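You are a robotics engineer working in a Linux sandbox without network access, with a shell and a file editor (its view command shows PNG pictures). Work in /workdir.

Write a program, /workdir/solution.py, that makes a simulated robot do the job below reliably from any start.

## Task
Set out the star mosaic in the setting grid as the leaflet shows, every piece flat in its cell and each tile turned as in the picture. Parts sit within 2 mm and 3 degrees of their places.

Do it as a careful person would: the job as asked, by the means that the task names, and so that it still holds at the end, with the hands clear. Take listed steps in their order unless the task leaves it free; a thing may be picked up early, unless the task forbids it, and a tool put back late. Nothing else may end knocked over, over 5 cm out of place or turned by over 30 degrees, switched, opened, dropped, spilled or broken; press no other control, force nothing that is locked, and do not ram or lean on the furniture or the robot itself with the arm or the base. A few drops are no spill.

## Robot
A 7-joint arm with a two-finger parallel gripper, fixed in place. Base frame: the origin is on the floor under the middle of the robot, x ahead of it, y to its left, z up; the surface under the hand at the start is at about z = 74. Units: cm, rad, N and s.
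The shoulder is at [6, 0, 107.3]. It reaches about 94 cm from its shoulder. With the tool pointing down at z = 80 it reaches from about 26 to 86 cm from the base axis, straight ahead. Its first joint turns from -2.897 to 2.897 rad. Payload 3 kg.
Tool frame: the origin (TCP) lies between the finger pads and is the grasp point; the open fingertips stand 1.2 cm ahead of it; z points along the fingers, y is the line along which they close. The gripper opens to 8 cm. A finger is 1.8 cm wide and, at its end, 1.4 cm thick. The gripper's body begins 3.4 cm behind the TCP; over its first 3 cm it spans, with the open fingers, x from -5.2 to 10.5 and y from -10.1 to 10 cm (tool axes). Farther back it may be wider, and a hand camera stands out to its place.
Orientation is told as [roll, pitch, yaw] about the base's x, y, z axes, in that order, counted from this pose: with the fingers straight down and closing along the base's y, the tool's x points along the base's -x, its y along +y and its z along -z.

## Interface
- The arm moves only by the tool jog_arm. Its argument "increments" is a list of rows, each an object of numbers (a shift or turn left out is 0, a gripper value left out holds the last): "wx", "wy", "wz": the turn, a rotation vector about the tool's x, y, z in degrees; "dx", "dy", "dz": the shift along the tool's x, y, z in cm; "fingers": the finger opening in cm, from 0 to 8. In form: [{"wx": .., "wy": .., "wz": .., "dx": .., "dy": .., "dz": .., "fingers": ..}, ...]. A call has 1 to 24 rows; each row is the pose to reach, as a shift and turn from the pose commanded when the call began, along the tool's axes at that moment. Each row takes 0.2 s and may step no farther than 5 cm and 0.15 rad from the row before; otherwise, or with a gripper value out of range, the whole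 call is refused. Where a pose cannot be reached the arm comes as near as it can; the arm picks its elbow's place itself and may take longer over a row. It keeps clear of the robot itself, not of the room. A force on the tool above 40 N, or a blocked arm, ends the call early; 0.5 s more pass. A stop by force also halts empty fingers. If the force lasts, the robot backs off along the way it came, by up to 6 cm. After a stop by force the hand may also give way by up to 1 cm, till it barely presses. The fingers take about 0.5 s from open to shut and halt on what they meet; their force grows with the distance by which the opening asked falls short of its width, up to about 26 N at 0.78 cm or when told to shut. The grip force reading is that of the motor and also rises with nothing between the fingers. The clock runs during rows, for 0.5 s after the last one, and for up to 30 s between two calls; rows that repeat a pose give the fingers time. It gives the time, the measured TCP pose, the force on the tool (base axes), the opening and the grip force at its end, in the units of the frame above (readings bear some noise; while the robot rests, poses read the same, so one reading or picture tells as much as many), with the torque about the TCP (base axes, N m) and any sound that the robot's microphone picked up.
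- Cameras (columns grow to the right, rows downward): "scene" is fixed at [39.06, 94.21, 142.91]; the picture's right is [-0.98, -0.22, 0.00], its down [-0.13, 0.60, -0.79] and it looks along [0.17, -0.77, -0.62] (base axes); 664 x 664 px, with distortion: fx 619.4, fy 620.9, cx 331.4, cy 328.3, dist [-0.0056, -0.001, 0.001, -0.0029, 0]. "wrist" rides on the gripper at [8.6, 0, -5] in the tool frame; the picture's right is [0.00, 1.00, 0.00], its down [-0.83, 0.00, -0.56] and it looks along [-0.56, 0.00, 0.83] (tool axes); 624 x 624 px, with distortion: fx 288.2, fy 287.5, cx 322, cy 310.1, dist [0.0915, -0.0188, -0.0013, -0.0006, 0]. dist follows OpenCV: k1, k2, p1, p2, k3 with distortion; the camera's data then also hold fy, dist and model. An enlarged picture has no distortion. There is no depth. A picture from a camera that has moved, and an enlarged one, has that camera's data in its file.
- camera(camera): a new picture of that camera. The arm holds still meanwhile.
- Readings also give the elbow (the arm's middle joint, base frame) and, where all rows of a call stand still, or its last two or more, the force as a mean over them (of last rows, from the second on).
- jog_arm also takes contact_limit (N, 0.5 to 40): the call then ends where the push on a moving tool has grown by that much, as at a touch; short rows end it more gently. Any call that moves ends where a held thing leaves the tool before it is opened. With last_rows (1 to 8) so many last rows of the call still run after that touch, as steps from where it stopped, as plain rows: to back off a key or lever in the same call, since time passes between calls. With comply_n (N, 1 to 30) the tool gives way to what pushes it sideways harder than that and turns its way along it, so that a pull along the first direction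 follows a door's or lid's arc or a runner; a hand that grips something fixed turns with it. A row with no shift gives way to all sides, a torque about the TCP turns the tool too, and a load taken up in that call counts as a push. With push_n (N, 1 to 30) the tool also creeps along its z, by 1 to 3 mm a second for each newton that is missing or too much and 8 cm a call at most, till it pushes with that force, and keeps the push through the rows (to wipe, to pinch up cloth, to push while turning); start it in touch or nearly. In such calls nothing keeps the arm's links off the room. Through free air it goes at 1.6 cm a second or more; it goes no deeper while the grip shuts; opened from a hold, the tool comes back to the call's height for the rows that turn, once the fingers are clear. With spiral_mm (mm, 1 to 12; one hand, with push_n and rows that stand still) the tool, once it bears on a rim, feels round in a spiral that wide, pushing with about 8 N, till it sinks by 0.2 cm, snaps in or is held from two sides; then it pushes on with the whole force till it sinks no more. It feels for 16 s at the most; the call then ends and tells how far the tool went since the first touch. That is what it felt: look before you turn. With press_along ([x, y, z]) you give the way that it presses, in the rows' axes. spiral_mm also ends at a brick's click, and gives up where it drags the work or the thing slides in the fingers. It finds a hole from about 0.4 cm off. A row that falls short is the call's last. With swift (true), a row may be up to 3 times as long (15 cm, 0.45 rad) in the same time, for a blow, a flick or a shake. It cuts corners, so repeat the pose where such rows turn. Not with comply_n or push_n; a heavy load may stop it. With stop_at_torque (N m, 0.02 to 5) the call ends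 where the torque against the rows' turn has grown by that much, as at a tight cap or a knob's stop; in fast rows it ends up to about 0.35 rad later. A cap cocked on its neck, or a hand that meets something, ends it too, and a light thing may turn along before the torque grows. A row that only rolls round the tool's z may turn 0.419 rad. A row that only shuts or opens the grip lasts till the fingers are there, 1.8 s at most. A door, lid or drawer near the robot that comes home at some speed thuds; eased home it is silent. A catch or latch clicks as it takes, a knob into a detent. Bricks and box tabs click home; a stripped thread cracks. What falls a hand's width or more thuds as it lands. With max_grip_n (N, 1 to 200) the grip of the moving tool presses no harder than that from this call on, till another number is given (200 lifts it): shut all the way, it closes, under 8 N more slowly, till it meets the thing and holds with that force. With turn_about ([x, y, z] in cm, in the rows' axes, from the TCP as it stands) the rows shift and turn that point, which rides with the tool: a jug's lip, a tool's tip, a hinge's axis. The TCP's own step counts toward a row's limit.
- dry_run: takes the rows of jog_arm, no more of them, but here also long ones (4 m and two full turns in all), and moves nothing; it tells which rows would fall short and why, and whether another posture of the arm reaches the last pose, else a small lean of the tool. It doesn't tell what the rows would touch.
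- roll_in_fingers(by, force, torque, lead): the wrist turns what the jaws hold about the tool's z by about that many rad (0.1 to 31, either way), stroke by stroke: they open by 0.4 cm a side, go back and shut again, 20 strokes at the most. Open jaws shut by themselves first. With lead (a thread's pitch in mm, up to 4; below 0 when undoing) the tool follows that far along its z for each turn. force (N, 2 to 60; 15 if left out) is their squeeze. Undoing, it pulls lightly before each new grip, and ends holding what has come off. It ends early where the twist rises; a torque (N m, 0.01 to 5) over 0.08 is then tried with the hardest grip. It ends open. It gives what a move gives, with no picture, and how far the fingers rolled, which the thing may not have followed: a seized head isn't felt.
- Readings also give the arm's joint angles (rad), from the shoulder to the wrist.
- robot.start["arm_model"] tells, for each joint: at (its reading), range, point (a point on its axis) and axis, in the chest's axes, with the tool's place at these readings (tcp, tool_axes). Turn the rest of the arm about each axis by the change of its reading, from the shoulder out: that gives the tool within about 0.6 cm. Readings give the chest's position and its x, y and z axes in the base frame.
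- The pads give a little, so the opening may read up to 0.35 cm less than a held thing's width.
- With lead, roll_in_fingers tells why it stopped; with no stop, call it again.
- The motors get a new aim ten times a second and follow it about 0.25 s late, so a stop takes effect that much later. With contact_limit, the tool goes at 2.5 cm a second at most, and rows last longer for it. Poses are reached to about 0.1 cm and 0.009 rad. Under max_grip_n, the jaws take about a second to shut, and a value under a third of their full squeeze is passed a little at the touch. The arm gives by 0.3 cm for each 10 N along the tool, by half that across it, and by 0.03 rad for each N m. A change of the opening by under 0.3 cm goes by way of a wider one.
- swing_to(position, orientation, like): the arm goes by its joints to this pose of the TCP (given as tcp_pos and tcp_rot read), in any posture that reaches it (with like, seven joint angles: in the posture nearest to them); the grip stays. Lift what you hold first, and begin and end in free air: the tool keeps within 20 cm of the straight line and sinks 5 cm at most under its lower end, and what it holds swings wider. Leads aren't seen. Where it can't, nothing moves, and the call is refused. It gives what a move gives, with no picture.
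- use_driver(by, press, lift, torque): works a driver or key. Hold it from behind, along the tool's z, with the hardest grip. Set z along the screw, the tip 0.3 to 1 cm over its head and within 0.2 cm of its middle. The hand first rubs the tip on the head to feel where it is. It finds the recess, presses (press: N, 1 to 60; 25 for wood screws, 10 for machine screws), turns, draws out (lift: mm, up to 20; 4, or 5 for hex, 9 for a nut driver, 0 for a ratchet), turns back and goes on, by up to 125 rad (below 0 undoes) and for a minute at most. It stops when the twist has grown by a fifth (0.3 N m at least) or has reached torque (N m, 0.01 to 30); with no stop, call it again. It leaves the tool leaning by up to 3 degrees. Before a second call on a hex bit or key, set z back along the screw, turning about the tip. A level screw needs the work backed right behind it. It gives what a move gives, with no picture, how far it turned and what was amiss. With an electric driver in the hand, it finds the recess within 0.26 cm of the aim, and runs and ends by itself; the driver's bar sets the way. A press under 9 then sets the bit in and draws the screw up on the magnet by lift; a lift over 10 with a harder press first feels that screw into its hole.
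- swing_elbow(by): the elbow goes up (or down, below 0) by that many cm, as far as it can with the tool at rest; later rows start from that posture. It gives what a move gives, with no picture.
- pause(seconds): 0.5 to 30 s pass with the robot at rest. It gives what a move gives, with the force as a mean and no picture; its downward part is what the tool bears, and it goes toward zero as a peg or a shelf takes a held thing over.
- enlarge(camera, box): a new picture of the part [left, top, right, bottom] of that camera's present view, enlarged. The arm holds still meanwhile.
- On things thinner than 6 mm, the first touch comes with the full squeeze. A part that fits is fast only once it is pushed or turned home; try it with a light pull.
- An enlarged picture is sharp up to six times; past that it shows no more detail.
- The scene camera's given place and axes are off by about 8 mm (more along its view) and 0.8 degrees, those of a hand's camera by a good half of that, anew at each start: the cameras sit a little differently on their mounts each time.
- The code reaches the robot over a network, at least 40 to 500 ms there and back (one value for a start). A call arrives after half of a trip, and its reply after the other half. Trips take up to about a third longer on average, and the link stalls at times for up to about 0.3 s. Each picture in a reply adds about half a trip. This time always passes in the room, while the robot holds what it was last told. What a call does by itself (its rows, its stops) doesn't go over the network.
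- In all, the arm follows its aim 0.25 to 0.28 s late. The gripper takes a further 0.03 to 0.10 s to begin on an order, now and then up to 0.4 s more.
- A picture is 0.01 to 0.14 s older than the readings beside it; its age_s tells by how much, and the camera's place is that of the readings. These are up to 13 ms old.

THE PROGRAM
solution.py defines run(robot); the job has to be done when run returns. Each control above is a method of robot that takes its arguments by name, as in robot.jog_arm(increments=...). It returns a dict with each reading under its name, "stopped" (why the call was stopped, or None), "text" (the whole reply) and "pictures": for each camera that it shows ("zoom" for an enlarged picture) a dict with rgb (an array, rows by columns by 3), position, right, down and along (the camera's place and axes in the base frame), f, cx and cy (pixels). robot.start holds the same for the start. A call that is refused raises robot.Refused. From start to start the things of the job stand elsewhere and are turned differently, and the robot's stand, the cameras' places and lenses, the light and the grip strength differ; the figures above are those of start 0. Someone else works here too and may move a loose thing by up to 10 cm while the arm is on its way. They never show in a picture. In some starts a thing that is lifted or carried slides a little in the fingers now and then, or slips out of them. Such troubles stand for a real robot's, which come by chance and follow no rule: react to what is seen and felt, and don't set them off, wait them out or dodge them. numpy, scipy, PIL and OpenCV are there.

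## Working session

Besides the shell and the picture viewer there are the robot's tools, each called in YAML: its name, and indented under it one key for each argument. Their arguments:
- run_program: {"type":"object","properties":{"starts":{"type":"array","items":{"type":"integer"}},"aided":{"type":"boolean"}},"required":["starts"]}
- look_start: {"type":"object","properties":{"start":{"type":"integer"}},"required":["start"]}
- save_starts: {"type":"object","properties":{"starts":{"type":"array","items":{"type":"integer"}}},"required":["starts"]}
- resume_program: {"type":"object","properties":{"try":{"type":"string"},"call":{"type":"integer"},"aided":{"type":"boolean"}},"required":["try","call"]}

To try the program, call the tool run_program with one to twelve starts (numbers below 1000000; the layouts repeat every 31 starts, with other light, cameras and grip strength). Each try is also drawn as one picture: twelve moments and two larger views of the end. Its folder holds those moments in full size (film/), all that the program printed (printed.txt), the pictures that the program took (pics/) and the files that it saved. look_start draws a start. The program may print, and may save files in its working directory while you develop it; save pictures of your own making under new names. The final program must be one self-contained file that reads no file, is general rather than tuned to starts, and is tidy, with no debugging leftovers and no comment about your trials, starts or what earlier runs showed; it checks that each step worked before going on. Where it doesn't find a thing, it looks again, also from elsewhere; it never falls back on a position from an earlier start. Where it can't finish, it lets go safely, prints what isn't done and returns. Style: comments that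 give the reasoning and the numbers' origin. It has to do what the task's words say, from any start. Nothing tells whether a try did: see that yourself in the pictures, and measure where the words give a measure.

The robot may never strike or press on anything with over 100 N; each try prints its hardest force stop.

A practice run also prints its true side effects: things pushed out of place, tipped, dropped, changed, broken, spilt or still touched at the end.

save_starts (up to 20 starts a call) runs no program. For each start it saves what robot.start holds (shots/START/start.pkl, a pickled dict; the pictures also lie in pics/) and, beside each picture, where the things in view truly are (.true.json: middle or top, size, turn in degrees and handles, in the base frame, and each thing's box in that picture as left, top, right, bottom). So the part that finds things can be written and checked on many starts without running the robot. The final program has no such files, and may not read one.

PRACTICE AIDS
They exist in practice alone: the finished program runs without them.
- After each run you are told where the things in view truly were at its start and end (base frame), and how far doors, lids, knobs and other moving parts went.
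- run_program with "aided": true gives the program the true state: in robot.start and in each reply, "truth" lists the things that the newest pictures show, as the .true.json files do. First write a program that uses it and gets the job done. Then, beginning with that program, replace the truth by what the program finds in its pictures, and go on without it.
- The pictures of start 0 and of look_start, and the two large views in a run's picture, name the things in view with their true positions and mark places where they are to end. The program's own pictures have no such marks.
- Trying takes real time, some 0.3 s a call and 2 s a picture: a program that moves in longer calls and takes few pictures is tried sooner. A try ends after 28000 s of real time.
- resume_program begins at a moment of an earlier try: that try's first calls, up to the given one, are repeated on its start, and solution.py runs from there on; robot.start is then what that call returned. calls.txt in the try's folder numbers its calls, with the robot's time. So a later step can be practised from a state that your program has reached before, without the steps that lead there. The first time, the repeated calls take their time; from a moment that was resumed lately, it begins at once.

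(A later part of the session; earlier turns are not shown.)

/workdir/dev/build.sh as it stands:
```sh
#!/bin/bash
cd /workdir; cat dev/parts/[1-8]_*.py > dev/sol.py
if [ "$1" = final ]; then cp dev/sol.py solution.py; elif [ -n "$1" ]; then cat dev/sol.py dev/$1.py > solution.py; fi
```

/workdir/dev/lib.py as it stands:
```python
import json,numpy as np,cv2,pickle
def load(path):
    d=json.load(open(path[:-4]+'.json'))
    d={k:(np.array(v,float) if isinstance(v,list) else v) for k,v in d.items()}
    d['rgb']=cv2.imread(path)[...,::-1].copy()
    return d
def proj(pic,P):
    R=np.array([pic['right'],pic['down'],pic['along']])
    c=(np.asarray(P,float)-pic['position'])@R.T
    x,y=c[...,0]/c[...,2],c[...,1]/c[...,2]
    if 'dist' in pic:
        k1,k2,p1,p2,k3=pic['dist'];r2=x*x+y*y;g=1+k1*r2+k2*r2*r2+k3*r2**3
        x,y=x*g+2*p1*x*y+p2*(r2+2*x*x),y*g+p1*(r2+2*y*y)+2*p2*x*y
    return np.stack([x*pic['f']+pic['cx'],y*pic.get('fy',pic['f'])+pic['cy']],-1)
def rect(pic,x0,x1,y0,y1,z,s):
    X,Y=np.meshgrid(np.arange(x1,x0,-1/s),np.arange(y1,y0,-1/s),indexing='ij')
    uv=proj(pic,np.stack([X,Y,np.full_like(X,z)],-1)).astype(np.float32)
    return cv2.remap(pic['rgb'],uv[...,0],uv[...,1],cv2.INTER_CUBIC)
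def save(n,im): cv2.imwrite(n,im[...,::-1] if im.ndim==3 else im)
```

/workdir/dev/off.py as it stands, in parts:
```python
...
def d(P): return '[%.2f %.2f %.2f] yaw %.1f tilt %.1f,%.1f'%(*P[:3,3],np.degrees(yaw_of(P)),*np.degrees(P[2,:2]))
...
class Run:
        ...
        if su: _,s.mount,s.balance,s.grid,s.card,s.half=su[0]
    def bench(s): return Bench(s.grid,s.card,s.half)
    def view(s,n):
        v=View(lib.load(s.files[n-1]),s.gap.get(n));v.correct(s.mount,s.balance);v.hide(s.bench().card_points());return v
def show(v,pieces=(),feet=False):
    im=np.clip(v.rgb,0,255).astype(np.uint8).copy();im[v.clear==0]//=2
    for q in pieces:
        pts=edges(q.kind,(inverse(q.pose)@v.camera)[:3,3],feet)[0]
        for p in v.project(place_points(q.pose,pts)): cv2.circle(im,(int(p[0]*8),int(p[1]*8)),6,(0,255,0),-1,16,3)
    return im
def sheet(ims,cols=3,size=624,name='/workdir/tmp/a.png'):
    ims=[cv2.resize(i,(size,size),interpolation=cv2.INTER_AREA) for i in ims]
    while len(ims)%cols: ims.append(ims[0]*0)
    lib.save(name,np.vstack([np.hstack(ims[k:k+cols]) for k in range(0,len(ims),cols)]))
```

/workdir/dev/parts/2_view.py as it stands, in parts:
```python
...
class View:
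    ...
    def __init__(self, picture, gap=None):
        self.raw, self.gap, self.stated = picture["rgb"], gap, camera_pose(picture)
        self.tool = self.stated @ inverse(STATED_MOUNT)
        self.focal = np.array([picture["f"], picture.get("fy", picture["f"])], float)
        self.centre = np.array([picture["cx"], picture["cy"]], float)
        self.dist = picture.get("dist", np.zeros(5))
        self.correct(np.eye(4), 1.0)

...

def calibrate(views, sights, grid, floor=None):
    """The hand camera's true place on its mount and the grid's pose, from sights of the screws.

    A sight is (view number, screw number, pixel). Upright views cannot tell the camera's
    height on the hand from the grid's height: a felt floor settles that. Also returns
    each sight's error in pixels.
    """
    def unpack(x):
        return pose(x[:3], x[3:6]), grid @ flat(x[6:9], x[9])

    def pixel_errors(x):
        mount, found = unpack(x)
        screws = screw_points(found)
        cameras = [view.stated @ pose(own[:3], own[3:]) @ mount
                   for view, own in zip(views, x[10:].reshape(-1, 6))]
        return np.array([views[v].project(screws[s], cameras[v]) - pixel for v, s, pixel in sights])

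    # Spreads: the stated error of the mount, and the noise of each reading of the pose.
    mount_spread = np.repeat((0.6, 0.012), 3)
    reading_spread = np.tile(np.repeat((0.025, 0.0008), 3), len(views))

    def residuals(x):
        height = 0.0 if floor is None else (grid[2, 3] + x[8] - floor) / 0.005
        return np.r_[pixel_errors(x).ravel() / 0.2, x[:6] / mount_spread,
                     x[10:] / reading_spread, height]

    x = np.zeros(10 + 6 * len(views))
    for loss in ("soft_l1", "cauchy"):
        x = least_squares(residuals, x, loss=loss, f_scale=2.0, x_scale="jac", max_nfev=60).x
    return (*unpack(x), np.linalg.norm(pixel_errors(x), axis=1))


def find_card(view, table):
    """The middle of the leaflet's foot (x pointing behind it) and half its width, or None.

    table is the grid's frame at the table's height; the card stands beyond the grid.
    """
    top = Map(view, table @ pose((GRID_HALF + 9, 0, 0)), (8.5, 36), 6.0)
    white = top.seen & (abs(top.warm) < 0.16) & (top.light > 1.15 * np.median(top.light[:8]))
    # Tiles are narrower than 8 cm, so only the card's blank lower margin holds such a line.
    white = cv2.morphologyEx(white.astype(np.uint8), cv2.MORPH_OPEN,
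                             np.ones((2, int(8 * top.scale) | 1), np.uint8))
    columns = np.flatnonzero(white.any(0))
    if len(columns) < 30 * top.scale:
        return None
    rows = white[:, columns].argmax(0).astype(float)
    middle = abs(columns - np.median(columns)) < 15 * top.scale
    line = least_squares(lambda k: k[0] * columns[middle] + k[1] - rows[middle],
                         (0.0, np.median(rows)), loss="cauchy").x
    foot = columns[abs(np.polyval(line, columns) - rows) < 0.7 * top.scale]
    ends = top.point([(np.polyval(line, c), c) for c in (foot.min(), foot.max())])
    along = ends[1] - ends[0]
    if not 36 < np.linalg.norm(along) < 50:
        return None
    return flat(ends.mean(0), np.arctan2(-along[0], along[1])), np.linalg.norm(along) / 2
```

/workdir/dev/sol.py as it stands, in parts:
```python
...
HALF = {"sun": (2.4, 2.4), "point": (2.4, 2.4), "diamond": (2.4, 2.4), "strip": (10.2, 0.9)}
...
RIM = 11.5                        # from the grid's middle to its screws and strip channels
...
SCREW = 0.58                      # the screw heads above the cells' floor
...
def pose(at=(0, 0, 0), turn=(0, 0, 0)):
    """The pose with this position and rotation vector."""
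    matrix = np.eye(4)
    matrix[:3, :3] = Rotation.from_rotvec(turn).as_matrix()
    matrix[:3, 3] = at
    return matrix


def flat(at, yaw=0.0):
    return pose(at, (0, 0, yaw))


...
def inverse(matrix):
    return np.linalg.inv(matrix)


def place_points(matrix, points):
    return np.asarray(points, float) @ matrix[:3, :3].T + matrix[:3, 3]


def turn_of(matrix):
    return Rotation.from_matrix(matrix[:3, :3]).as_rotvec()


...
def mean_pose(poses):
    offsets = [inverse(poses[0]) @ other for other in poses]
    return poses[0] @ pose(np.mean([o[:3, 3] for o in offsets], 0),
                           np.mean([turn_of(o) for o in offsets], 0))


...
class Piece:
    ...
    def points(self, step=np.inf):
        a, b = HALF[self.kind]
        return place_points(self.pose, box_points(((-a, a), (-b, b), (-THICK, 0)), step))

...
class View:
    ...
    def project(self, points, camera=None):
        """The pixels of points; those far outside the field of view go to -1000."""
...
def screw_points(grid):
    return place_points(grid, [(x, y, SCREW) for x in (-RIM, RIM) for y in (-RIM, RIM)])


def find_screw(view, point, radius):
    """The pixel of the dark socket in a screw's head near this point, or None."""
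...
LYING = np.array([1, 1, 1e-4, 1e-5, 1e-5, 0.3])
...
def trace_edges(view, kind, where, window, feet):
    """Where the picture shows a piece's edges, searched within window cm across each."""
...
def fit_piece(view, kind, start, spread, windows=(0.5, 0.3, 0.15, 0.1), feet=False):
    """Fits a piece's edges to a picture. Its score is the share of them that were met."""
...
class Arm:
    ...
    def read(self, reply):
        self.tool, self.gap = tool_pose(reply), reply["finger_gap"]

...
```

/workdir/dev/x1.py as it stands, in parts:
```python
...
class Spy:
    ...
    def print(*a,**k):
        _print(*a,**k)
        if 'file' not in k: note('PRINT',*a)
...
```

View /workdir/tmp/a.png

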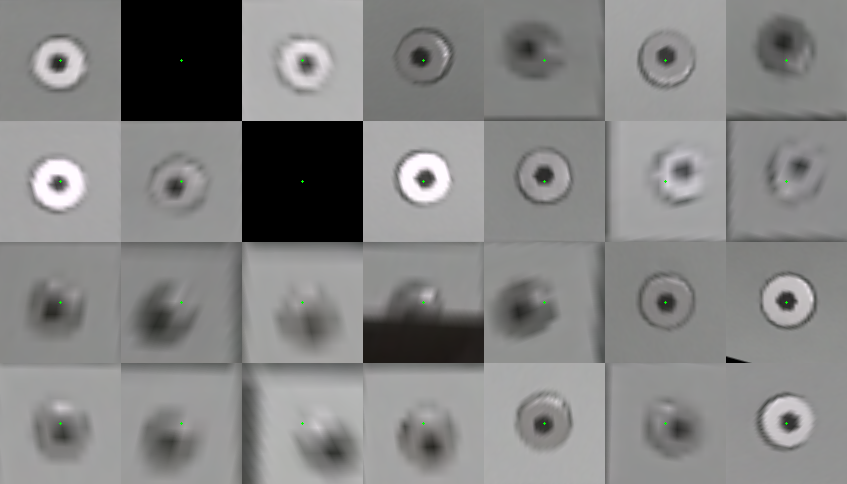

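```bash
cd /workdir && cat > tmp/c2.py <<'EOF'
import sys;sys.path.insert(0,'/workdir/dev')
from off import *
for name in sys.argv[1:]:
    r=Run(name);print(name,d(r.grid),r.mount[:3,3],turn_of(r.mount))
    views=[r.view(n) for n in range(2,9)]
    sights=[(v,s,p) for v,view in enumerate(views) for s,pt in enumerate(screw_points(r.grid)) if (p:=find_screw(view,pt,0.45)) is not None]
    f0=views[0].focal.copy();c0=views[0].centre.copy()
    for mode in ('plain','focal','rim','all'):
        def res(x):
            mount=pose(x[:3],x[3:6]);g=r.grid@flat((x[6],x[7],0),x[8])
            R=RIM+(x[12] if mode in('rim','all') else 0)
            sc=place_points(g,[(a,b,SCREW) for a in(-R,R) for b in (-R,R)])
            for v in views:
                v.focal=f0*(1+(x[9] if mode in('focal','all') else 0));v.centre=c0+(x[10:12] if mode=='all' else 0)
            return np.r_[np.array([views[v].project(sc[s],views[v].stated@mount)-p for v,s,p in sights]).ravel(),x[9:]*1e-3]
        o=least_squares(res,np.zeros(13),loss='soft_l1',f_scale=0.4,x_scale='jac')
        print(mode,o.x,'rms',np.sqrt(np.mean(o.fun**2)).round(3),'med',np.median(abs(o.fun)).round(3))
EOF
python3 tmp/c2.py 009_start7 009_start2 008_start1
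```

```text
009_start7 [68.25 10.07 74.83] yaw 0.0 tilt 0.0,0.0 [ 0.489  0.118 -0.455] [ 0.012 -0.004  0.001]
plain [ 0.487  0.016 -0.529  0.007 -0.004  0.001  0.009 -0.001  0.     0.     0.     0.     0.   ] rms 0.167 med 0.102
focal [ 0.487  0.016 -0.538  0.007 -0.004  0.001  0.009 -0.001  0.     0.     0.     0.     0.   ] rms 0.166 med 0.099
rim [ 0.486  0.017 -0.523  0.007 -0.004  0.001  0.009 -0.001  0.     0.     0.     0.    -0.003] rms 0.166 med 0.114
all [ 0.47   0.003 -0.49   0.008 -0.005  0.001  0.01   0.     0.    -0.001 -0.433 -0.548 -0.003] rms 0.142 med 0.086
009_start2 [68.19 10.00 74.82] yaw 0.0 tilt 0.0,0.0 [-0.388 -0.316  0.515] [-0.008  0.004  0.007]
plain [-0.338 -0.206  0.666 -0.     0.003  0.007 -0.046  0.003 -0.001  0.     0.     0.     0.   ] rms 0.218 med 0.121
focal [-0.339 -0.206  0.65  -0.     0.003  0.007 -0.045  0.003 -0.001  0.001  0.     0.     0.   ] rms 0.215 med 0.133
rim [-0.338 -0.206  0.666 -0.     0.003  0.007 -0.046  0.003 -0.001  0.     0.     0.     0.   ] rms 0.218 med 0.121
all [-0.358 -0.219  0.664  0.001  0.002  0.007 -0.045  0.004 -0.001  0.    -0.536 -0.522  0.005] rms 0.188 med 0.08
008_start1 [68.15 10.10 74.84] yaw 0.0 tilt 0.0,0.0 [-0.375 -0.403 -0.189] [-0.001  0.004 -0.005]
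plain [-0.39  -0.408 -0.19  -0.001  0.005 -0.006 -0.002  0.01   0.001  0.     0.     0.     0.   ] rms 0.145 med 0.094
focal [-0.39  -0.408 -0.193 -0.001  0.005 -0.006 -0.002  0.01   0.001  0.     0.     0.     0.   ] rms 0.144 med 0.095
rim [-0.39  -0.408 -0.192 -0.001  0.005 -0.006 -0.002  0.01   0.001  0.     0.     0.     0.001] rms 0.144 med 0.093
all [-0.408 -0.406 -0.196 -0.001  0.004 -0.006 -0.002  0.012  0.001  0.    -0.473  0.027  0.   ] rms 0.123 med 0.079
```

```bash
cd /workdir && python3 - <<'EOF'
import re
p='dev/parts/2_view.py';s=open(p).read()
a=s.index('def calibrate(');b=s.index('def find_card(')
s=s[:a]+'''def calibrate(views, sights, grid, floor=None):
    """The hand camera's true place on its mount and the grid's pose, from sights of the screws.

    A sight is (view number, screw number, pixel). Upright views cannot tell the camera's
    height on the hand from the grid's height: a felt floor settles that. Also returns
    each sight's error in pixels.
    """
    def unpack(x):
        return pose(x[:3], x[3:6]), grid @ flat(x[6:9], x[9])

    def pixel_errors(x):
        mount, found = unpack(x)
        screws = screw_points(found)
        return np.array([views[v].project(screws[s], views[v].stated @ mount) - pixel
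                         for v, s, pixel in sights]).reshape(-1, 2)

    def residuals(x):
        # A sight is good to 0.2 px, the mount as stated to 0.6 cm and 0.012 rad.
        height = 0.0 if floor is None else (grid[2, 3] + x[8] - floor) / 0.005
        return np.r_[(pixel_errors(x) * trust[:, None]).ravel() / 0.2,
                     x[:6] / np.repeat((0.6, 0.012), 3), height]

    x, trust = np.zeros(10), np.ones(len(sights))
    for outlier in (4.0, 2.0, 1.0, 0.5, 0.5, 0.5):
        x = least_squares(residuals, x, x_scale="jac").x
        errors = np.linalg.norm(pixel_errors(x), axis=1)
        trust = 1 / (1 + (errors / outlier) ** 2)
    return (*unpack(x), errors)


'''+s[b:]
s=s.replace('''self.centre = np.array([picture["cx"], picture["cy"]], float)''','''self.centre = np.array([picture["cx"], picture["cy"]]) - 0.5   # from pixel edges to middles''')
open(p,'w').write(s)
p='dev/off.py';s=open(p).read()
s=s.replace("    def bench(s)","""    def recal(s):
        views=[s.view(n) for n in range(2,9)]
        for rad in (0.5,0.35):
            sights=[(v,k,p) for v,view in enumerate(views) for k,pt in enumerate(screw_points(s.grid)) if (p:=find_screw(view,pt,rad)) is not None]
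            s.mount,s.grid,e=calibrate(views,sights,s.grid,s.grid[2,3])
            views=[s.view(n) for n in range(2,9)]
        return e
    def bench(s)""")
open(p,'w').write(s)
p='tmp/e2.py';s=open(p).read()
s=s.replace("r=Run(name);","r=Run(name);print(np.sort(r.recal()).round(2));")
open(p,'w').write(s)
EOF
dev/build.sh; python3 tmp/e2.py
```

```text
[0.05 0.06 0.07 0.09 0.1  0.1  0.1  0.11 0.11 0.12 0.12 0.14 0.14 0.16 0.16 0.17 0.23 0.23 0.25 0.27 0.33 0.4  0.42 0.82]
009_start2 [68.14 10.00 74.82] yaw -0.0 tilt 0.0,0.0 [-0.333 -0.202  0.693]
sun [62.629 -8.173 75.02 ] [62.8 -8.2]
   hover yaw  -89 0.99 err(tool) [-0.041 -0.025 -0.   ] yaw -178.98  free 0.99 [-0.045 -0.026  0.009] [ 0.6 -0.2]
   hover yaw    1 1.00 err(tool) [-0.068  0.008 -0.   ] yaw -178.66  free 1.00 [-0.102  0.007  0.045] [0.  0.3]
   hover yaw   91 0.92 err(tool) [-0.054 -0.025 -0.   ] yaw -179.33  free 0.97 [ 0.035 -0.029 -0.111] [-0.   0.3]
   hover yaw -179 1.00 err(tool) [-0.069 -0.005  0.   ] yaw -179.11  free 1.00 [-0.079 -0.005  0.015] [0.5 0.3]
    open pred [ 0.14  0.03 -0.82] | lying 0.87 [ 0.06  0.01 -0.82] 0.1 [ 0.1 -0. ] | free 0.92 [ 0.12  0.01 -0.86] -0.1 [ 0.5 -0. ] | feet 0.89 [ 0.14  0.01 -0.87] -0.1 [ 0.5 -0.1]
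    shut pred [ 0.13  0.03 -0.82] | lying 0.81 [ 0.02  0.04 -0.82] -1.1 [ 0.1 -0. ] | free 0.93 [ 0.12 -0.01 -0.86] -0.2 [0.5 0. ] | feet 0.91 [ 0.18 -0.   -0.9 ] -0.4 [ 0.2 -0.1]
      up pred [ 0.02  0.04 -0.82] | lying 0.82 [ 0.01  0.04 -0.82] -1.2 [ 0.1 -0. ] | free 0.84 [-0.18  0.04 -0.7 ] -0.5 [ 0.9 -0.2] | feet 0.91 [ 0.12 -0.01 -0.87] -0.2 [ 0.4 -0.1]
    open pred [-0.01  0.13 -0.87] | lying 0.81 [-0.16  0.07 -0.87] -0.8 [0.1 0.2] | free 0.90 [-0.03  0.07 -0.97] -0.1 [-0.8 -0.1] | feet 0.85 [-0.04  0.07 -0.96] -0.2 [-0.8 -0.2]
    shut pred [-0.09  0.14 -0.87] | lying 0.87 [-0.08 -0.02 -0.87] -0.5 [0.1 0.2] | free 0.88 [-0.03 -0.02 -0.91] -0.5 [-0.2  0.3] | feet 0.80 [-0.03 -0.02 -0.9 ] -0.4 [-0.2  0.3]
      up pred [-0.08 -0.02 -0.87] | lying 0.87 [-0.09 -0.02 -0.87] -0.6 [0.1 0.2] | free 0.87 [-0.04 -0.02 -0.91] -0.4 [-0.1  0.2] | feet 0.74 [ 0.19 -0.05 -1.06] -0.3 [-1.1  0.1]
point [ 46.829 -11.754  75.02 ] [ 46.9 -11.8]
   hover yaw  -98 0.98 err(tool) [-0.037 -0.007  0.   ] yaw -97.61  free 0.96 [-0.083 -0.001  0.047] [-0.2  1. ]
   hover yaw   -8 0.99 err(tool) [-0.071 -0.034 -0.   ] yaw -97.37  free 1.00 [-0.115 -0.04   0.064] [ 0.2 -0.6]
   hover yaw   82 0.96 err(tool) [-0.021 -0.015  0.   ] yaw -97.71  free 0.98 [ 0.017 -0.019 -0.036] [ 0.5 -0.3]
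   hover yaw  173 1.00 err(tool) [-0.062 -0.018  0.   ] yaw -97.68  free 1.00 [-0.083 -0.019  0.028] [ 0.2 -0.1]
    open pred [-0.02 -0.06 -0.91] | lying 0.84 [-0.07 -0.08 -0.91] -0.3 [0.  0.2] | free 0.87 [-0.14 -0.06 -0.9 ] -0.7 [-0.3  1. ] | feet 0.95 [-0.01 -0.08 -0.93] -0.2 [0.5 0.4]
    shut pred [-0.02 -0.12 -0.89] | lying 0.64 [-0.13  0.06 -0.89] -0.4 [0.  0.2] | free 0.87 [-0.26  0.02 -0.79] -0.6 [0.3 0.7] | feet 0.83 [ 0.29  0.08 -1.16] -4.4 [-2.   3.1]
      up pred [-0.13  0.06 -0.89] | lying 0.80 [-0.14  0.06 -0.89] -0.4 [0.  0.2] | free 0.86 [-0.28  0.04 -0.79] -0.2 [0.6 0.4] | feet 0.84 [ 0.21  0.1  -1.13] -2.3 [-1.5  1.3]
    open pred [ 0.05  0.04 -0.79] | lying 0.99 [-0.    0.   -0.79] -0.3 [0.  0.1] | free 0.98 [-0.01 -0.   -0.79] -0.2 [ 0.  -0.1] | feet 0.93 [ 0.08  0.02 -0.82] -0.7 [0.5 0.3]
    shut pred [ 0.03  0.03 -0.78] | lying 0.95 [-0.03 -0.06 -0.78] -0.3 [0.  0.1] | free 0.87 [-0.12 -0.06 -0.72] -0.6 [0.3 0.2] | feet 0.92 [ 0.1  -0.01 -0.83] -0.6 [0.2 0.3]
      up pred [-0.03 -0.06 -0.78] | lying 0.94 [-0.03 -0.06 -0.78] -0.3 [0.  0.1] | free 0.87 [-0.12 -0.06 -0.72] -0.5 [0.3 0.1] | feet 0.93 [ 0.07 -0.02 -0.81] -0.5 [0.3 0.2]
diamond [46.286 18.308 75.02 ] [46.4 18.4]
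   hover yaw  -58 0.99 err(tool) [-0.049 -0.008  0.   ] yaw 31.95  free 0.99 [-0.076 -0.009  0.031] [-0.3  0.1]
   hover yaw   32 0.99 err(tool) [-0.074 -0.001 -0.   ] yaw 32.02  free 1.00 [-0.081 -0.003  0.01 ] [-0.3 -0.2]
   hover yaw  122 0.98 err(tool) [-0.068 -0.015 -0.   ] yaw 32.07  free 0.99 [-0.062 -0.014 -0.008] [-0.3  0.4]
   hover yaw -148 0.99 err(tool) [-0.068 -0.021  0.   ] yaw 31.92  free 1.00 [-0.09  -0.022  0.03 ] [-0.2  0.2]
    open pred [-0.09  0.04 -0.85] | lying 0.78 [-0.17  0.01 -0.85] -0.0 [-0.1 -0.1] | free 0.74 [-0.15  0.01 -0.87] 0.1 [-0.4 -0.3] | feet 0.71 [-0.17  0.01 -0.87] 0.1 [-0.5 -0.2]
    shut pred [-0.08  0.04 -0.83] | lying 0.76 [-0.17 -0.03 -0.83] -0.1 [-0.1 -0.1] | free 0.72 [-0.16 -0.02 -0.85] 0.1 [-0.5  0.1] | feet 0.75 [-0.21 -0.04 -0.82] -0.0 [-0.4  0.4]
      up pred [-0.17 -0.03 -0.83] | lying 0.73 [-0.17 -0.03 -0.83] -0.1 [-0.1 -0.1] | free 0.75 [-0.17 -0.02 -0.84] -0.1 [-0.7  0.8] | feet 0.58 [ 0.07 -0.01 -0.98] 0.7 [-0.8 -0.4]
    open pred [-0.07 -0.12 -0.86] | lying 0.78 [-0.11 -0.16 -0.86] 0.1 [-0. -0.] | free 0.69 [-0.14 -0.17 -0.87] 0.1 [-0.6 -0.3] | feet 0.70 [-0.1  -0.16 -0.87] 0.1 [-0.1 -0.1]
    shut pred [-0.09 -0.1  -0.82] | lying 0.76 [-0.18 -0.02 -0.82] 0.2 [-0.  -0.2] | free 0.71 [-0.15 -0.03 -0.85] 0.2 [-0.6 -0.6] | feet 0.74 [ 0.02 -0.01 -0.93] -0.8 [-1.1 -1.2]
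      up pred [-0.18 -0.02 -0.82] | lying 0.63 [-0.2  -0.05 -0.82] -0.1 [-0.  -0.2] | free 0.65 [-0.16 -0.04 -0.85] -0.5 [-0.4  0.1] | feet 0.90 [-0.03 -0.03 -0.88] -0.1 [ 0.5 -0.1]
strip [ 57.054 -26.487  75.02 ] [ 56.9 -26.4]
   hover yaw   -7 0.63 err(tool) [0. 0. 0.] yaw 173.43  free 0.88 [-0.027 -0.014 -0.266] [-1.   0.6]
    open pred [ 0.98 -0.05 -0.84] | lying 0.77 [ 0.83 -0.04 -0.84] 0.3 [-0.2  0.2] | free 0.96 [ 0.83 -0.04 -0.85] 0.3 [0. 0.] | feet 0.96 [ 0.83 -0.04 -0.85] 0.3 [0. 0.]
    shut pred [ 0.98 -0.05 -0.85] | lying 0.75 [ 0.83 -0.03 -0.85] 0.3 [-0.2  0.2] | free 0.99 [ 0.83 -0.03 -0.89] 0.3 [-0.1  0.4] | feet 0.99 [ 0.83 -0.03 -0.89] 0.3 [-0.1  0.4]
      up pred [ 0.83 -0.03 -0.85] | lying 0.72 [ 0.83 -0.04 -0.85] 0.3 [-0.2  0.2] | free 0.96 [ 0.83 -0.03 -0.88] 0.3 [-0.1  0.2] | feet 0.96 [ 0.83 -0.03 -0.88] 0.3 [-0.1  0.2]
[0.03 0.05 0.06 0.06 0.06 0.1  0.14 0.14 0.14 0.14 0.15 0.16 0.17 0.17 0.22 0.24 0.25 0.25 0.26 0.29 0.29 0.33 0.39 0.41]
009_start7 [68.26 10.07 74.83] yaw 0.0 tilt 0.0,0.0 [ 0.465  0.003 -0.515]
sun [ 66.263 -10.004  75.035] [ 66.  -10.2]
   hover yaw  -87 0.99 err(tool) [ 0.027 -0.01  -0.   ] yaw -177.03  free 1.00 [-0.001 -0.008  0.039] [1.2 0.4]
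   hover yaw    3 0.98 err(tool) [-0.02   0.015  0.   ] yaw -176.71  free 1.00 [-0.075  0.018  0.071] [0.1 0.4]
   hover yaw   93 0.98 err(tool) [ 0.002 -0.005  0.   ] yaw -177.00  free 0.99 [ 0.032 -0.008 -0.04 ] [0.  0.3]
   hover yaw -177 1.00 err(tool) [-0.024 -0.01  -0.   ] yaw -177.22  free 1.00 [-0.041 -0.01   0.024] [ 0.1 -0.1]
    open pred [-0.16 -0.1  -0.84] | lying 0.95 [-0.2  -0.08 -0.84] 0.1 [-0.   0.1] | free 0.94 [-0.15 -0.1  -0.87] 0.0 [ 0.3 -0.3] | feet 0.89 [-0.12 -0.1  -0.88] 0.1 [ 0.6 -0.2]
    shut pred [-0.16 -0.08 -0.85] | lying 0.80 [-0.2   0.04 -0.85] -0.6 [-0. -0.] | free 0.82 [-0.34  0.05 -0.75] -0.1 [ 0.9 -0.6] | feet 0.79 [ 0.03  0.03 -1.02] -1.4 [-0.7  0.1]
      up pred [-0.2   0.04 -0.85] | lying 0.90 [-0.19  0.03 -0.85] -0.6 [-0. -0.] | free 0.88 [-0.25  0.03 -0.81] -0.1 [ 0.4 -0.7] | feet 0.96 [-0.14  0.01 -0.88] 0.0 [-0.1 -0.7]
    open pred [ 0.13 -0.17 -0.81] | lying 0.84 [-0.03 -0.23 -0.81] -0.3 [ 0.1 -0. ] | free 0.91 [ 0.03 -0.23 -0.85] 0.1 [ 0.2 -0.7] | feet 0.85 [ 0.04 -0.23 -0.85] 0.1 [ 0.2 -0.7]
    shut pred [ 0.12 -0.15 -0.82] | lying 0.84 [-0.01 -0.01 -0.82] -0.4 [ 0.1 -0.1] | free 0.92 [ 0.01 -0.01 -0.85] 0.2 [ 0.2 -1. ] | feet 0.79 [ 0.09 -0.02 -0.9 ] 0.3 [-0.2 -1.1]
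      up pred [-0.01 -0.01 -0.82] | lying 0.84 [-0.   -0.   -0.82] -0.4 [ 0.1 -0.1] | free 0.92 [ 0.1  -0.02 -0.9 ] 0.3 [-0.5 -0.6] | feet 0.91 [ 0.17 -0.02 -0.95] 0.4 [-0.7 -0.6]
point [46.035 -7.145 75.035] [45.9 -7.2]
   hover yaw -101 0.86 err(tool) [-0.011 -0.001 -0.   ] yaw -100.91  free 0.90 [-0.069  0.001  0.084] [-0.1  0.9]
   hover yaw  -11 0.77 err(tool) [-0.048 -0.022 -0.   ] yaw -100.65  free 0.85 [-0.121 -0.019  0.107] [ 0.4 -0.7]
   hover yaw   79 1.00 err(tool) [ 0.001 -0.021 -0.   ] yaw -101.03  free 1.00 [-0.008 -0.023  0.017] [ 0.5 -0.4]
   hover yaw  169 1.00 err(tool) [-0.028 -0.009 -0.   ] yaw -100.81  free 1.00 [-0.069 -0.003  0.058] [0.1 0.3]
    open pred [-0.03  0.02 -0.86] | lying 0.85 [-0.    0.01 -0.86] -0.3 [ 0.  -0.1] | free 0.85 [-0.09  0.02 -0.82] -0.3 [-0.6  0.4] | feet 0.85 [-0.02  0.   -0.84] -0.2 [ 0.2 -0.1]
    shut pred [-0.04  0.08 -0.84] | lying 0.67 [-0.09  0.07 -0.84] -0.1 [ 0. -0.] | free 0.89 [-0.24  0.05 -0.71] -0.2 [0.4 0.3] | feet 0.84 [ 0.35  0.06 -1.16] -3.7 [-2.4  3.1]
      up pred [-0.09  0.07 -0.84] | lying 0.78 [-0.1   0.08 -0.84] -0.1 [ 0. -0.] | free 0.81 [-0.27  0.08 -0.71] 0.5 [ 0.9 -0.3] | feet 0.81 [ 0.3   0.09 -1.15] -2.1 [-1.8  1.5]
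    open pred [-0.01 -0.03 -0.86] | lying 0.98 [ 0.04 -0.   -0.86] 0.4 [ 0.1 -0. ] | free 0.96 [ 0.02 -0.01 -0.84] 0.3 [ 0.3 -0.1] | feet 0.87 [ 0.02 -0.   -0.85] 0.3 [ 0.3 -0. ]
    shut pred [-0.01 -0.02 -0.87] | lying 0.97 [ 0.03 -0.02 -0.87] 0.3 [ 0.1 -0. ] | free 0.97 [ 0.01 -0.02 -0.85] 0.2 [ 0.3 -0.2] | feet 0.91 [ 0.17 -0.04 -0.98] 0.8 [-0.4 -0.1]
      up pred [ 0.03 -0.02 -0.87] | lying 0.91 [ 0.02 -0.03 -0.87] 0.3 [ 0.1 -0. ] | free 0.92 [ 0.02 -0.03 -0.86] 0.3 [ 0.3 -0.2] | feet 0.90 [ 0.15 -0.03 -0.95] 0.4 [-0.2  0. ]
diamond [54.066 29.198 75.035] [54.  29.2]
   hover yaw    9 0.93 err(tool) [0.006 0.002 0.   ] yaw 9.29  free 1.00 [-0.11   0.006  0.133] [-0.1 -0.1]
   hover yaw   99 1.00 err(tool) [-0.007  0.002 -0.   ] yaw 9.85  free 1.00 [-0.02   0.003  0.018] [-0.2 -0. ]
   hover yaw -171 0.95 err(tool) [ 0.004 -0.005  0.   ] yaw 9.24  free 1.00 [-0.084 -0.001  0.101] [-0.2 -0.2]
    open pred [ 0.03 -0.04 -0.81] | lying 0.81 [ 0.01 -0.03 -0.81] 0.0 [0.  0.1] | free 0.63 [-0.09 -0.02 -0.77] -0.2 [-0.4  0.3] | feet 0.75 [-0.04 -0.02 -0.77] -0.2 [0.2 0.3]
    shut pred [ 0.03 -0.04 -0.81] | lying 0.80 [ 0.02 -0.01 -0.81] 0.1 [0.  0.1] | free 0.65 [-0.11  0.01 -0.74] -0.1 [-0.3  0.3] | feet 0.75 [-0.02 -0.01 -0.77] 0.2 [-0.1  0.4]
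      up pred [ 0.02 -0.01 -0.81] | lying 0.75 [ 0.01 -0.   -0.81] -0.0 [0.  0.1] | free 0.83 [-0.04 -0.   -0.74] 1.1 [-2. -1.] | feet 0.79 [ 0.29 -0.03 -0.98] 0.4 [-4.3 -0.3]
    open pred [-0.04  0.02 -0.84] | lying 0.85 [-0.06 -0.03 -0.84] 0.1 [ 0. -0.] | free 0.83 [-0.08 -0.03 -0.84] 0.3 [-0.4 -0.2] | feet 0.78 [-0.08 -0.03 -0.83] 0.3 [-0.4 -0.3]
    shut pred [-0.05  0.03 -0.83] | lying 0.83 [-0.07 -0.   -0.83] 0.2 [ 0. -0.] | free 0.85 [-0.12  0.   -0.79] 0.6 [-0.1 -0.5] | feet 0.86 [-0.17 -0.   -0.75] 0.9 [ 0.1 -0.8]
      up pred [-0.07 -0.   -0.83] | lying 0.79 [-0.08 -0.01 -0.83] 0.0 [ 0. -0.] | free 0.79 [-0.1   0.   -0.81] 0.6 [-0.2 -0.5] | feet 0.56 [ 0.38 -0.07 -1.18] -0.2 [-2.7  0.3]
strip [ 64.769 -25.066  75.035] [ 64.6 -25.2]
   hover yaw    9 0.71 err(tool) [0. 0. 0.] yaw 8.94  free 0.95 [-0.    -0.001 -0.093] [0.2 0.3]
    open pred [ 1.18  0.04 -0.8 ] | lying 0.79 [ 1.23  0.02 -0.8 ] 0.2 [0.1 0. ] | free 0.78 [ 1.23  0.04 -0.98] 0.1 [-0.1  0. ] | feet 0.78 [ 1.23  0.04 -0.98] 0.1 [-0.1  0. ]
    shut pred [ 1.18  0.04 -0.79] | lying 0.85 [ 1.23 -0.01 -0.79] 0.2 [0.1 0. ] | free 0.89 [ 1.23 -0.   -1.  ] 0.1 [-0.3  0. ] | feet 0.89 [ 1.23 -0.   -1.  ] 0.1 [-0.3  0. ]
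      up pred [ 1.23 -0.01 -0.79] | lying 0.92 [ 1.22  0.   -0.79] 0.1 [0.1 0. ] | free 0.88 [ 1.23 -0.   -0.96] 0.1 [-0.3  0.1] | feet 0.88 [ 1.23 -0.   -0.96] 0.1 [-0.3  0.1]
```

```bash
cd /workdir && cat > tmp/e3.py <<'EOF'
import sys;sys.path.insert(0,'/workdir/dev')
from off import *
# per-edge offsets (cm, + = inward) against the sharp box, with elevation of sight
import sol
sol.BEVEL=0.0
for name in ('009_start2','009_start7'):
  r=Run(name);r.recal()
  xs=[e for e in r.log if e[0]=='x']
  for kind in ('sun','point','strip'):
    sel=[(n,P) for _,what,n,k,P in xs if k==kind and what in(('hover',) if kind!='strip' else ('hover','open'))]
    fits=[fit_piece(r.view(n),kind,P,LYING,feet=kind=='strip') for n,P in sel]
    ref=mean_pose([f.pose for f in fits]) if kind!='strip' else fits[-1].pose
    for n,P in sel:
        v=r.view(n);t=trace_edges(v,kind,ref,0.2,True)
        e=np.sum((t.pixels-v.project(place_points(ref,t.points)))*t.normals,1)/t.scale
        eye=(inverse(ref)@v.camera)[:3,3]
        out=[]
        for l in np.unique(t.line):
            m=(t.line==l)&(t.strength>0.1)
            if m.sum()<5 or t.inner[m][0]: continue
            mid=t.points[t.line==l].mean(0);ax=np.argmax(abs(mid[:2])/HALF[kind])
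            h=(eye[ax]-mid[ax])*np.sign(mid[ax]);ang=np.degrees(np.arctan2(h,eye[2]-mid[2]))
            out.append('%s%s%+3.0f:%+.3f'%('F' if mid[2]<-.5 else 'T','xy'[ax],ang,np.median(e[m])))
        print(name[-1],kind,' '.join(out))
EOF
python3 tmp/e3.py; cat > tmp/z.py <<'EOF'
import sys;sys.path.insert(0,'/workdir/dev')
from off import *
r=Run('009_start7');r.recal()
xs=[e for e in r.log if e[0]=='x' and e[3]=='strip']
ims=[show(r.view(e[2])) for e in xs[:3]]
sheet(ims,3)
EOF
python3 tmp/z.py
```

```text
2 sun Ty-45:+0.085 Tx-14:+0.035 Ty+29:+0.000 Fy+27:+0.011 Tx-11:+0.016
2 sun Ty-12:+0.016 Tx-45:+0.090 Ty-14:+0.025 Tx+29:-0.031 Fx+27:-0.104
2 sun Ty+29:+0.008 Fy+27:+0.008 Tx-10:-0.004 Ty-45:+0.109 Tx-15:+0.100
2 sun Ty-15:+0.032 Tx+30:-0.052 Fx+28:+0.012 Ty-10:+0.023 Tx-46:+0.134
2 point Ty-14:+0.050 Tx+29:-0.035 Fx+27:+0.036 Ty-11:-0.005 Tx-45:+0.062
2 point Ty-45:+0.115 Tx-15:+0.049 Ty+29:-0.070 Fy+27:-0.027 Tx-10:-0.017
2 point Ty-11:+0.034 Tx-45:+0.079 Ty-14:+0.036 Tx+29:+0.043 Fx+27:-0.001
2 point Ty+29:-0.015 Fy+27:-0.002 Tx-11:+0.014 Ty-45:+0.079 Tx-15:+0.030
2 strip Ty -3:+0.054 Tx-61:+0.148 Ty -6:+0.025 Tx -5:+0.019
2 strip Ty -6:+0.015 Tx-75:+0.170 Ty-13:+0.018 Tx-10:+0.003
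7 sun Ty-43:+0.027 Tx-10:+0.021 Ty+28:+0.083 Fy+27:+0.051 Tx-13:+0.016
7 sun Ty-14:+0.019 Tx-44:+0.055 Ty -9:+0.010 Tx+29:+0.008 Fx+27:+0.099
7 sun Ty+29:+0.040 Fy+27:+0.045 Tx-15:+0.022 Ty-44:+0.058 Tx -8:+0.047
7 sun Ty -9:+0.035 Tx+28:-0.003 Fx+26:-0.104 Ty-14:+0.015 Tx-43:+0.058
7 point Ty-10:+0.032 Tx+28:-0.006 Fx+26:+0.070 Ty-13:-0.005 Tx-43:+0.041
7 point Ty-44:+0.082 Tx-10:+0.018 Ty+29:-0.036 Fy+27:+0.077 Tx-13:-0.001
7 point Ty-14:+0.016 Tx-44:+0.032 Ty -9:+0.035 Tx+29:+0.058 Fx+27:+0.034
7 point Ty+28:+0.006 Fy+26:+0.036 Tx-14:+0.002 Ty-43:+0.050 Tx -9:+0.030
7 strip Ty -2:+0.020 Tx -0:-0.034 Ty -6:+0.058
7 strip Ty -4:+0.017 Tx -1:+0.001 Ty-12:+0.074
```

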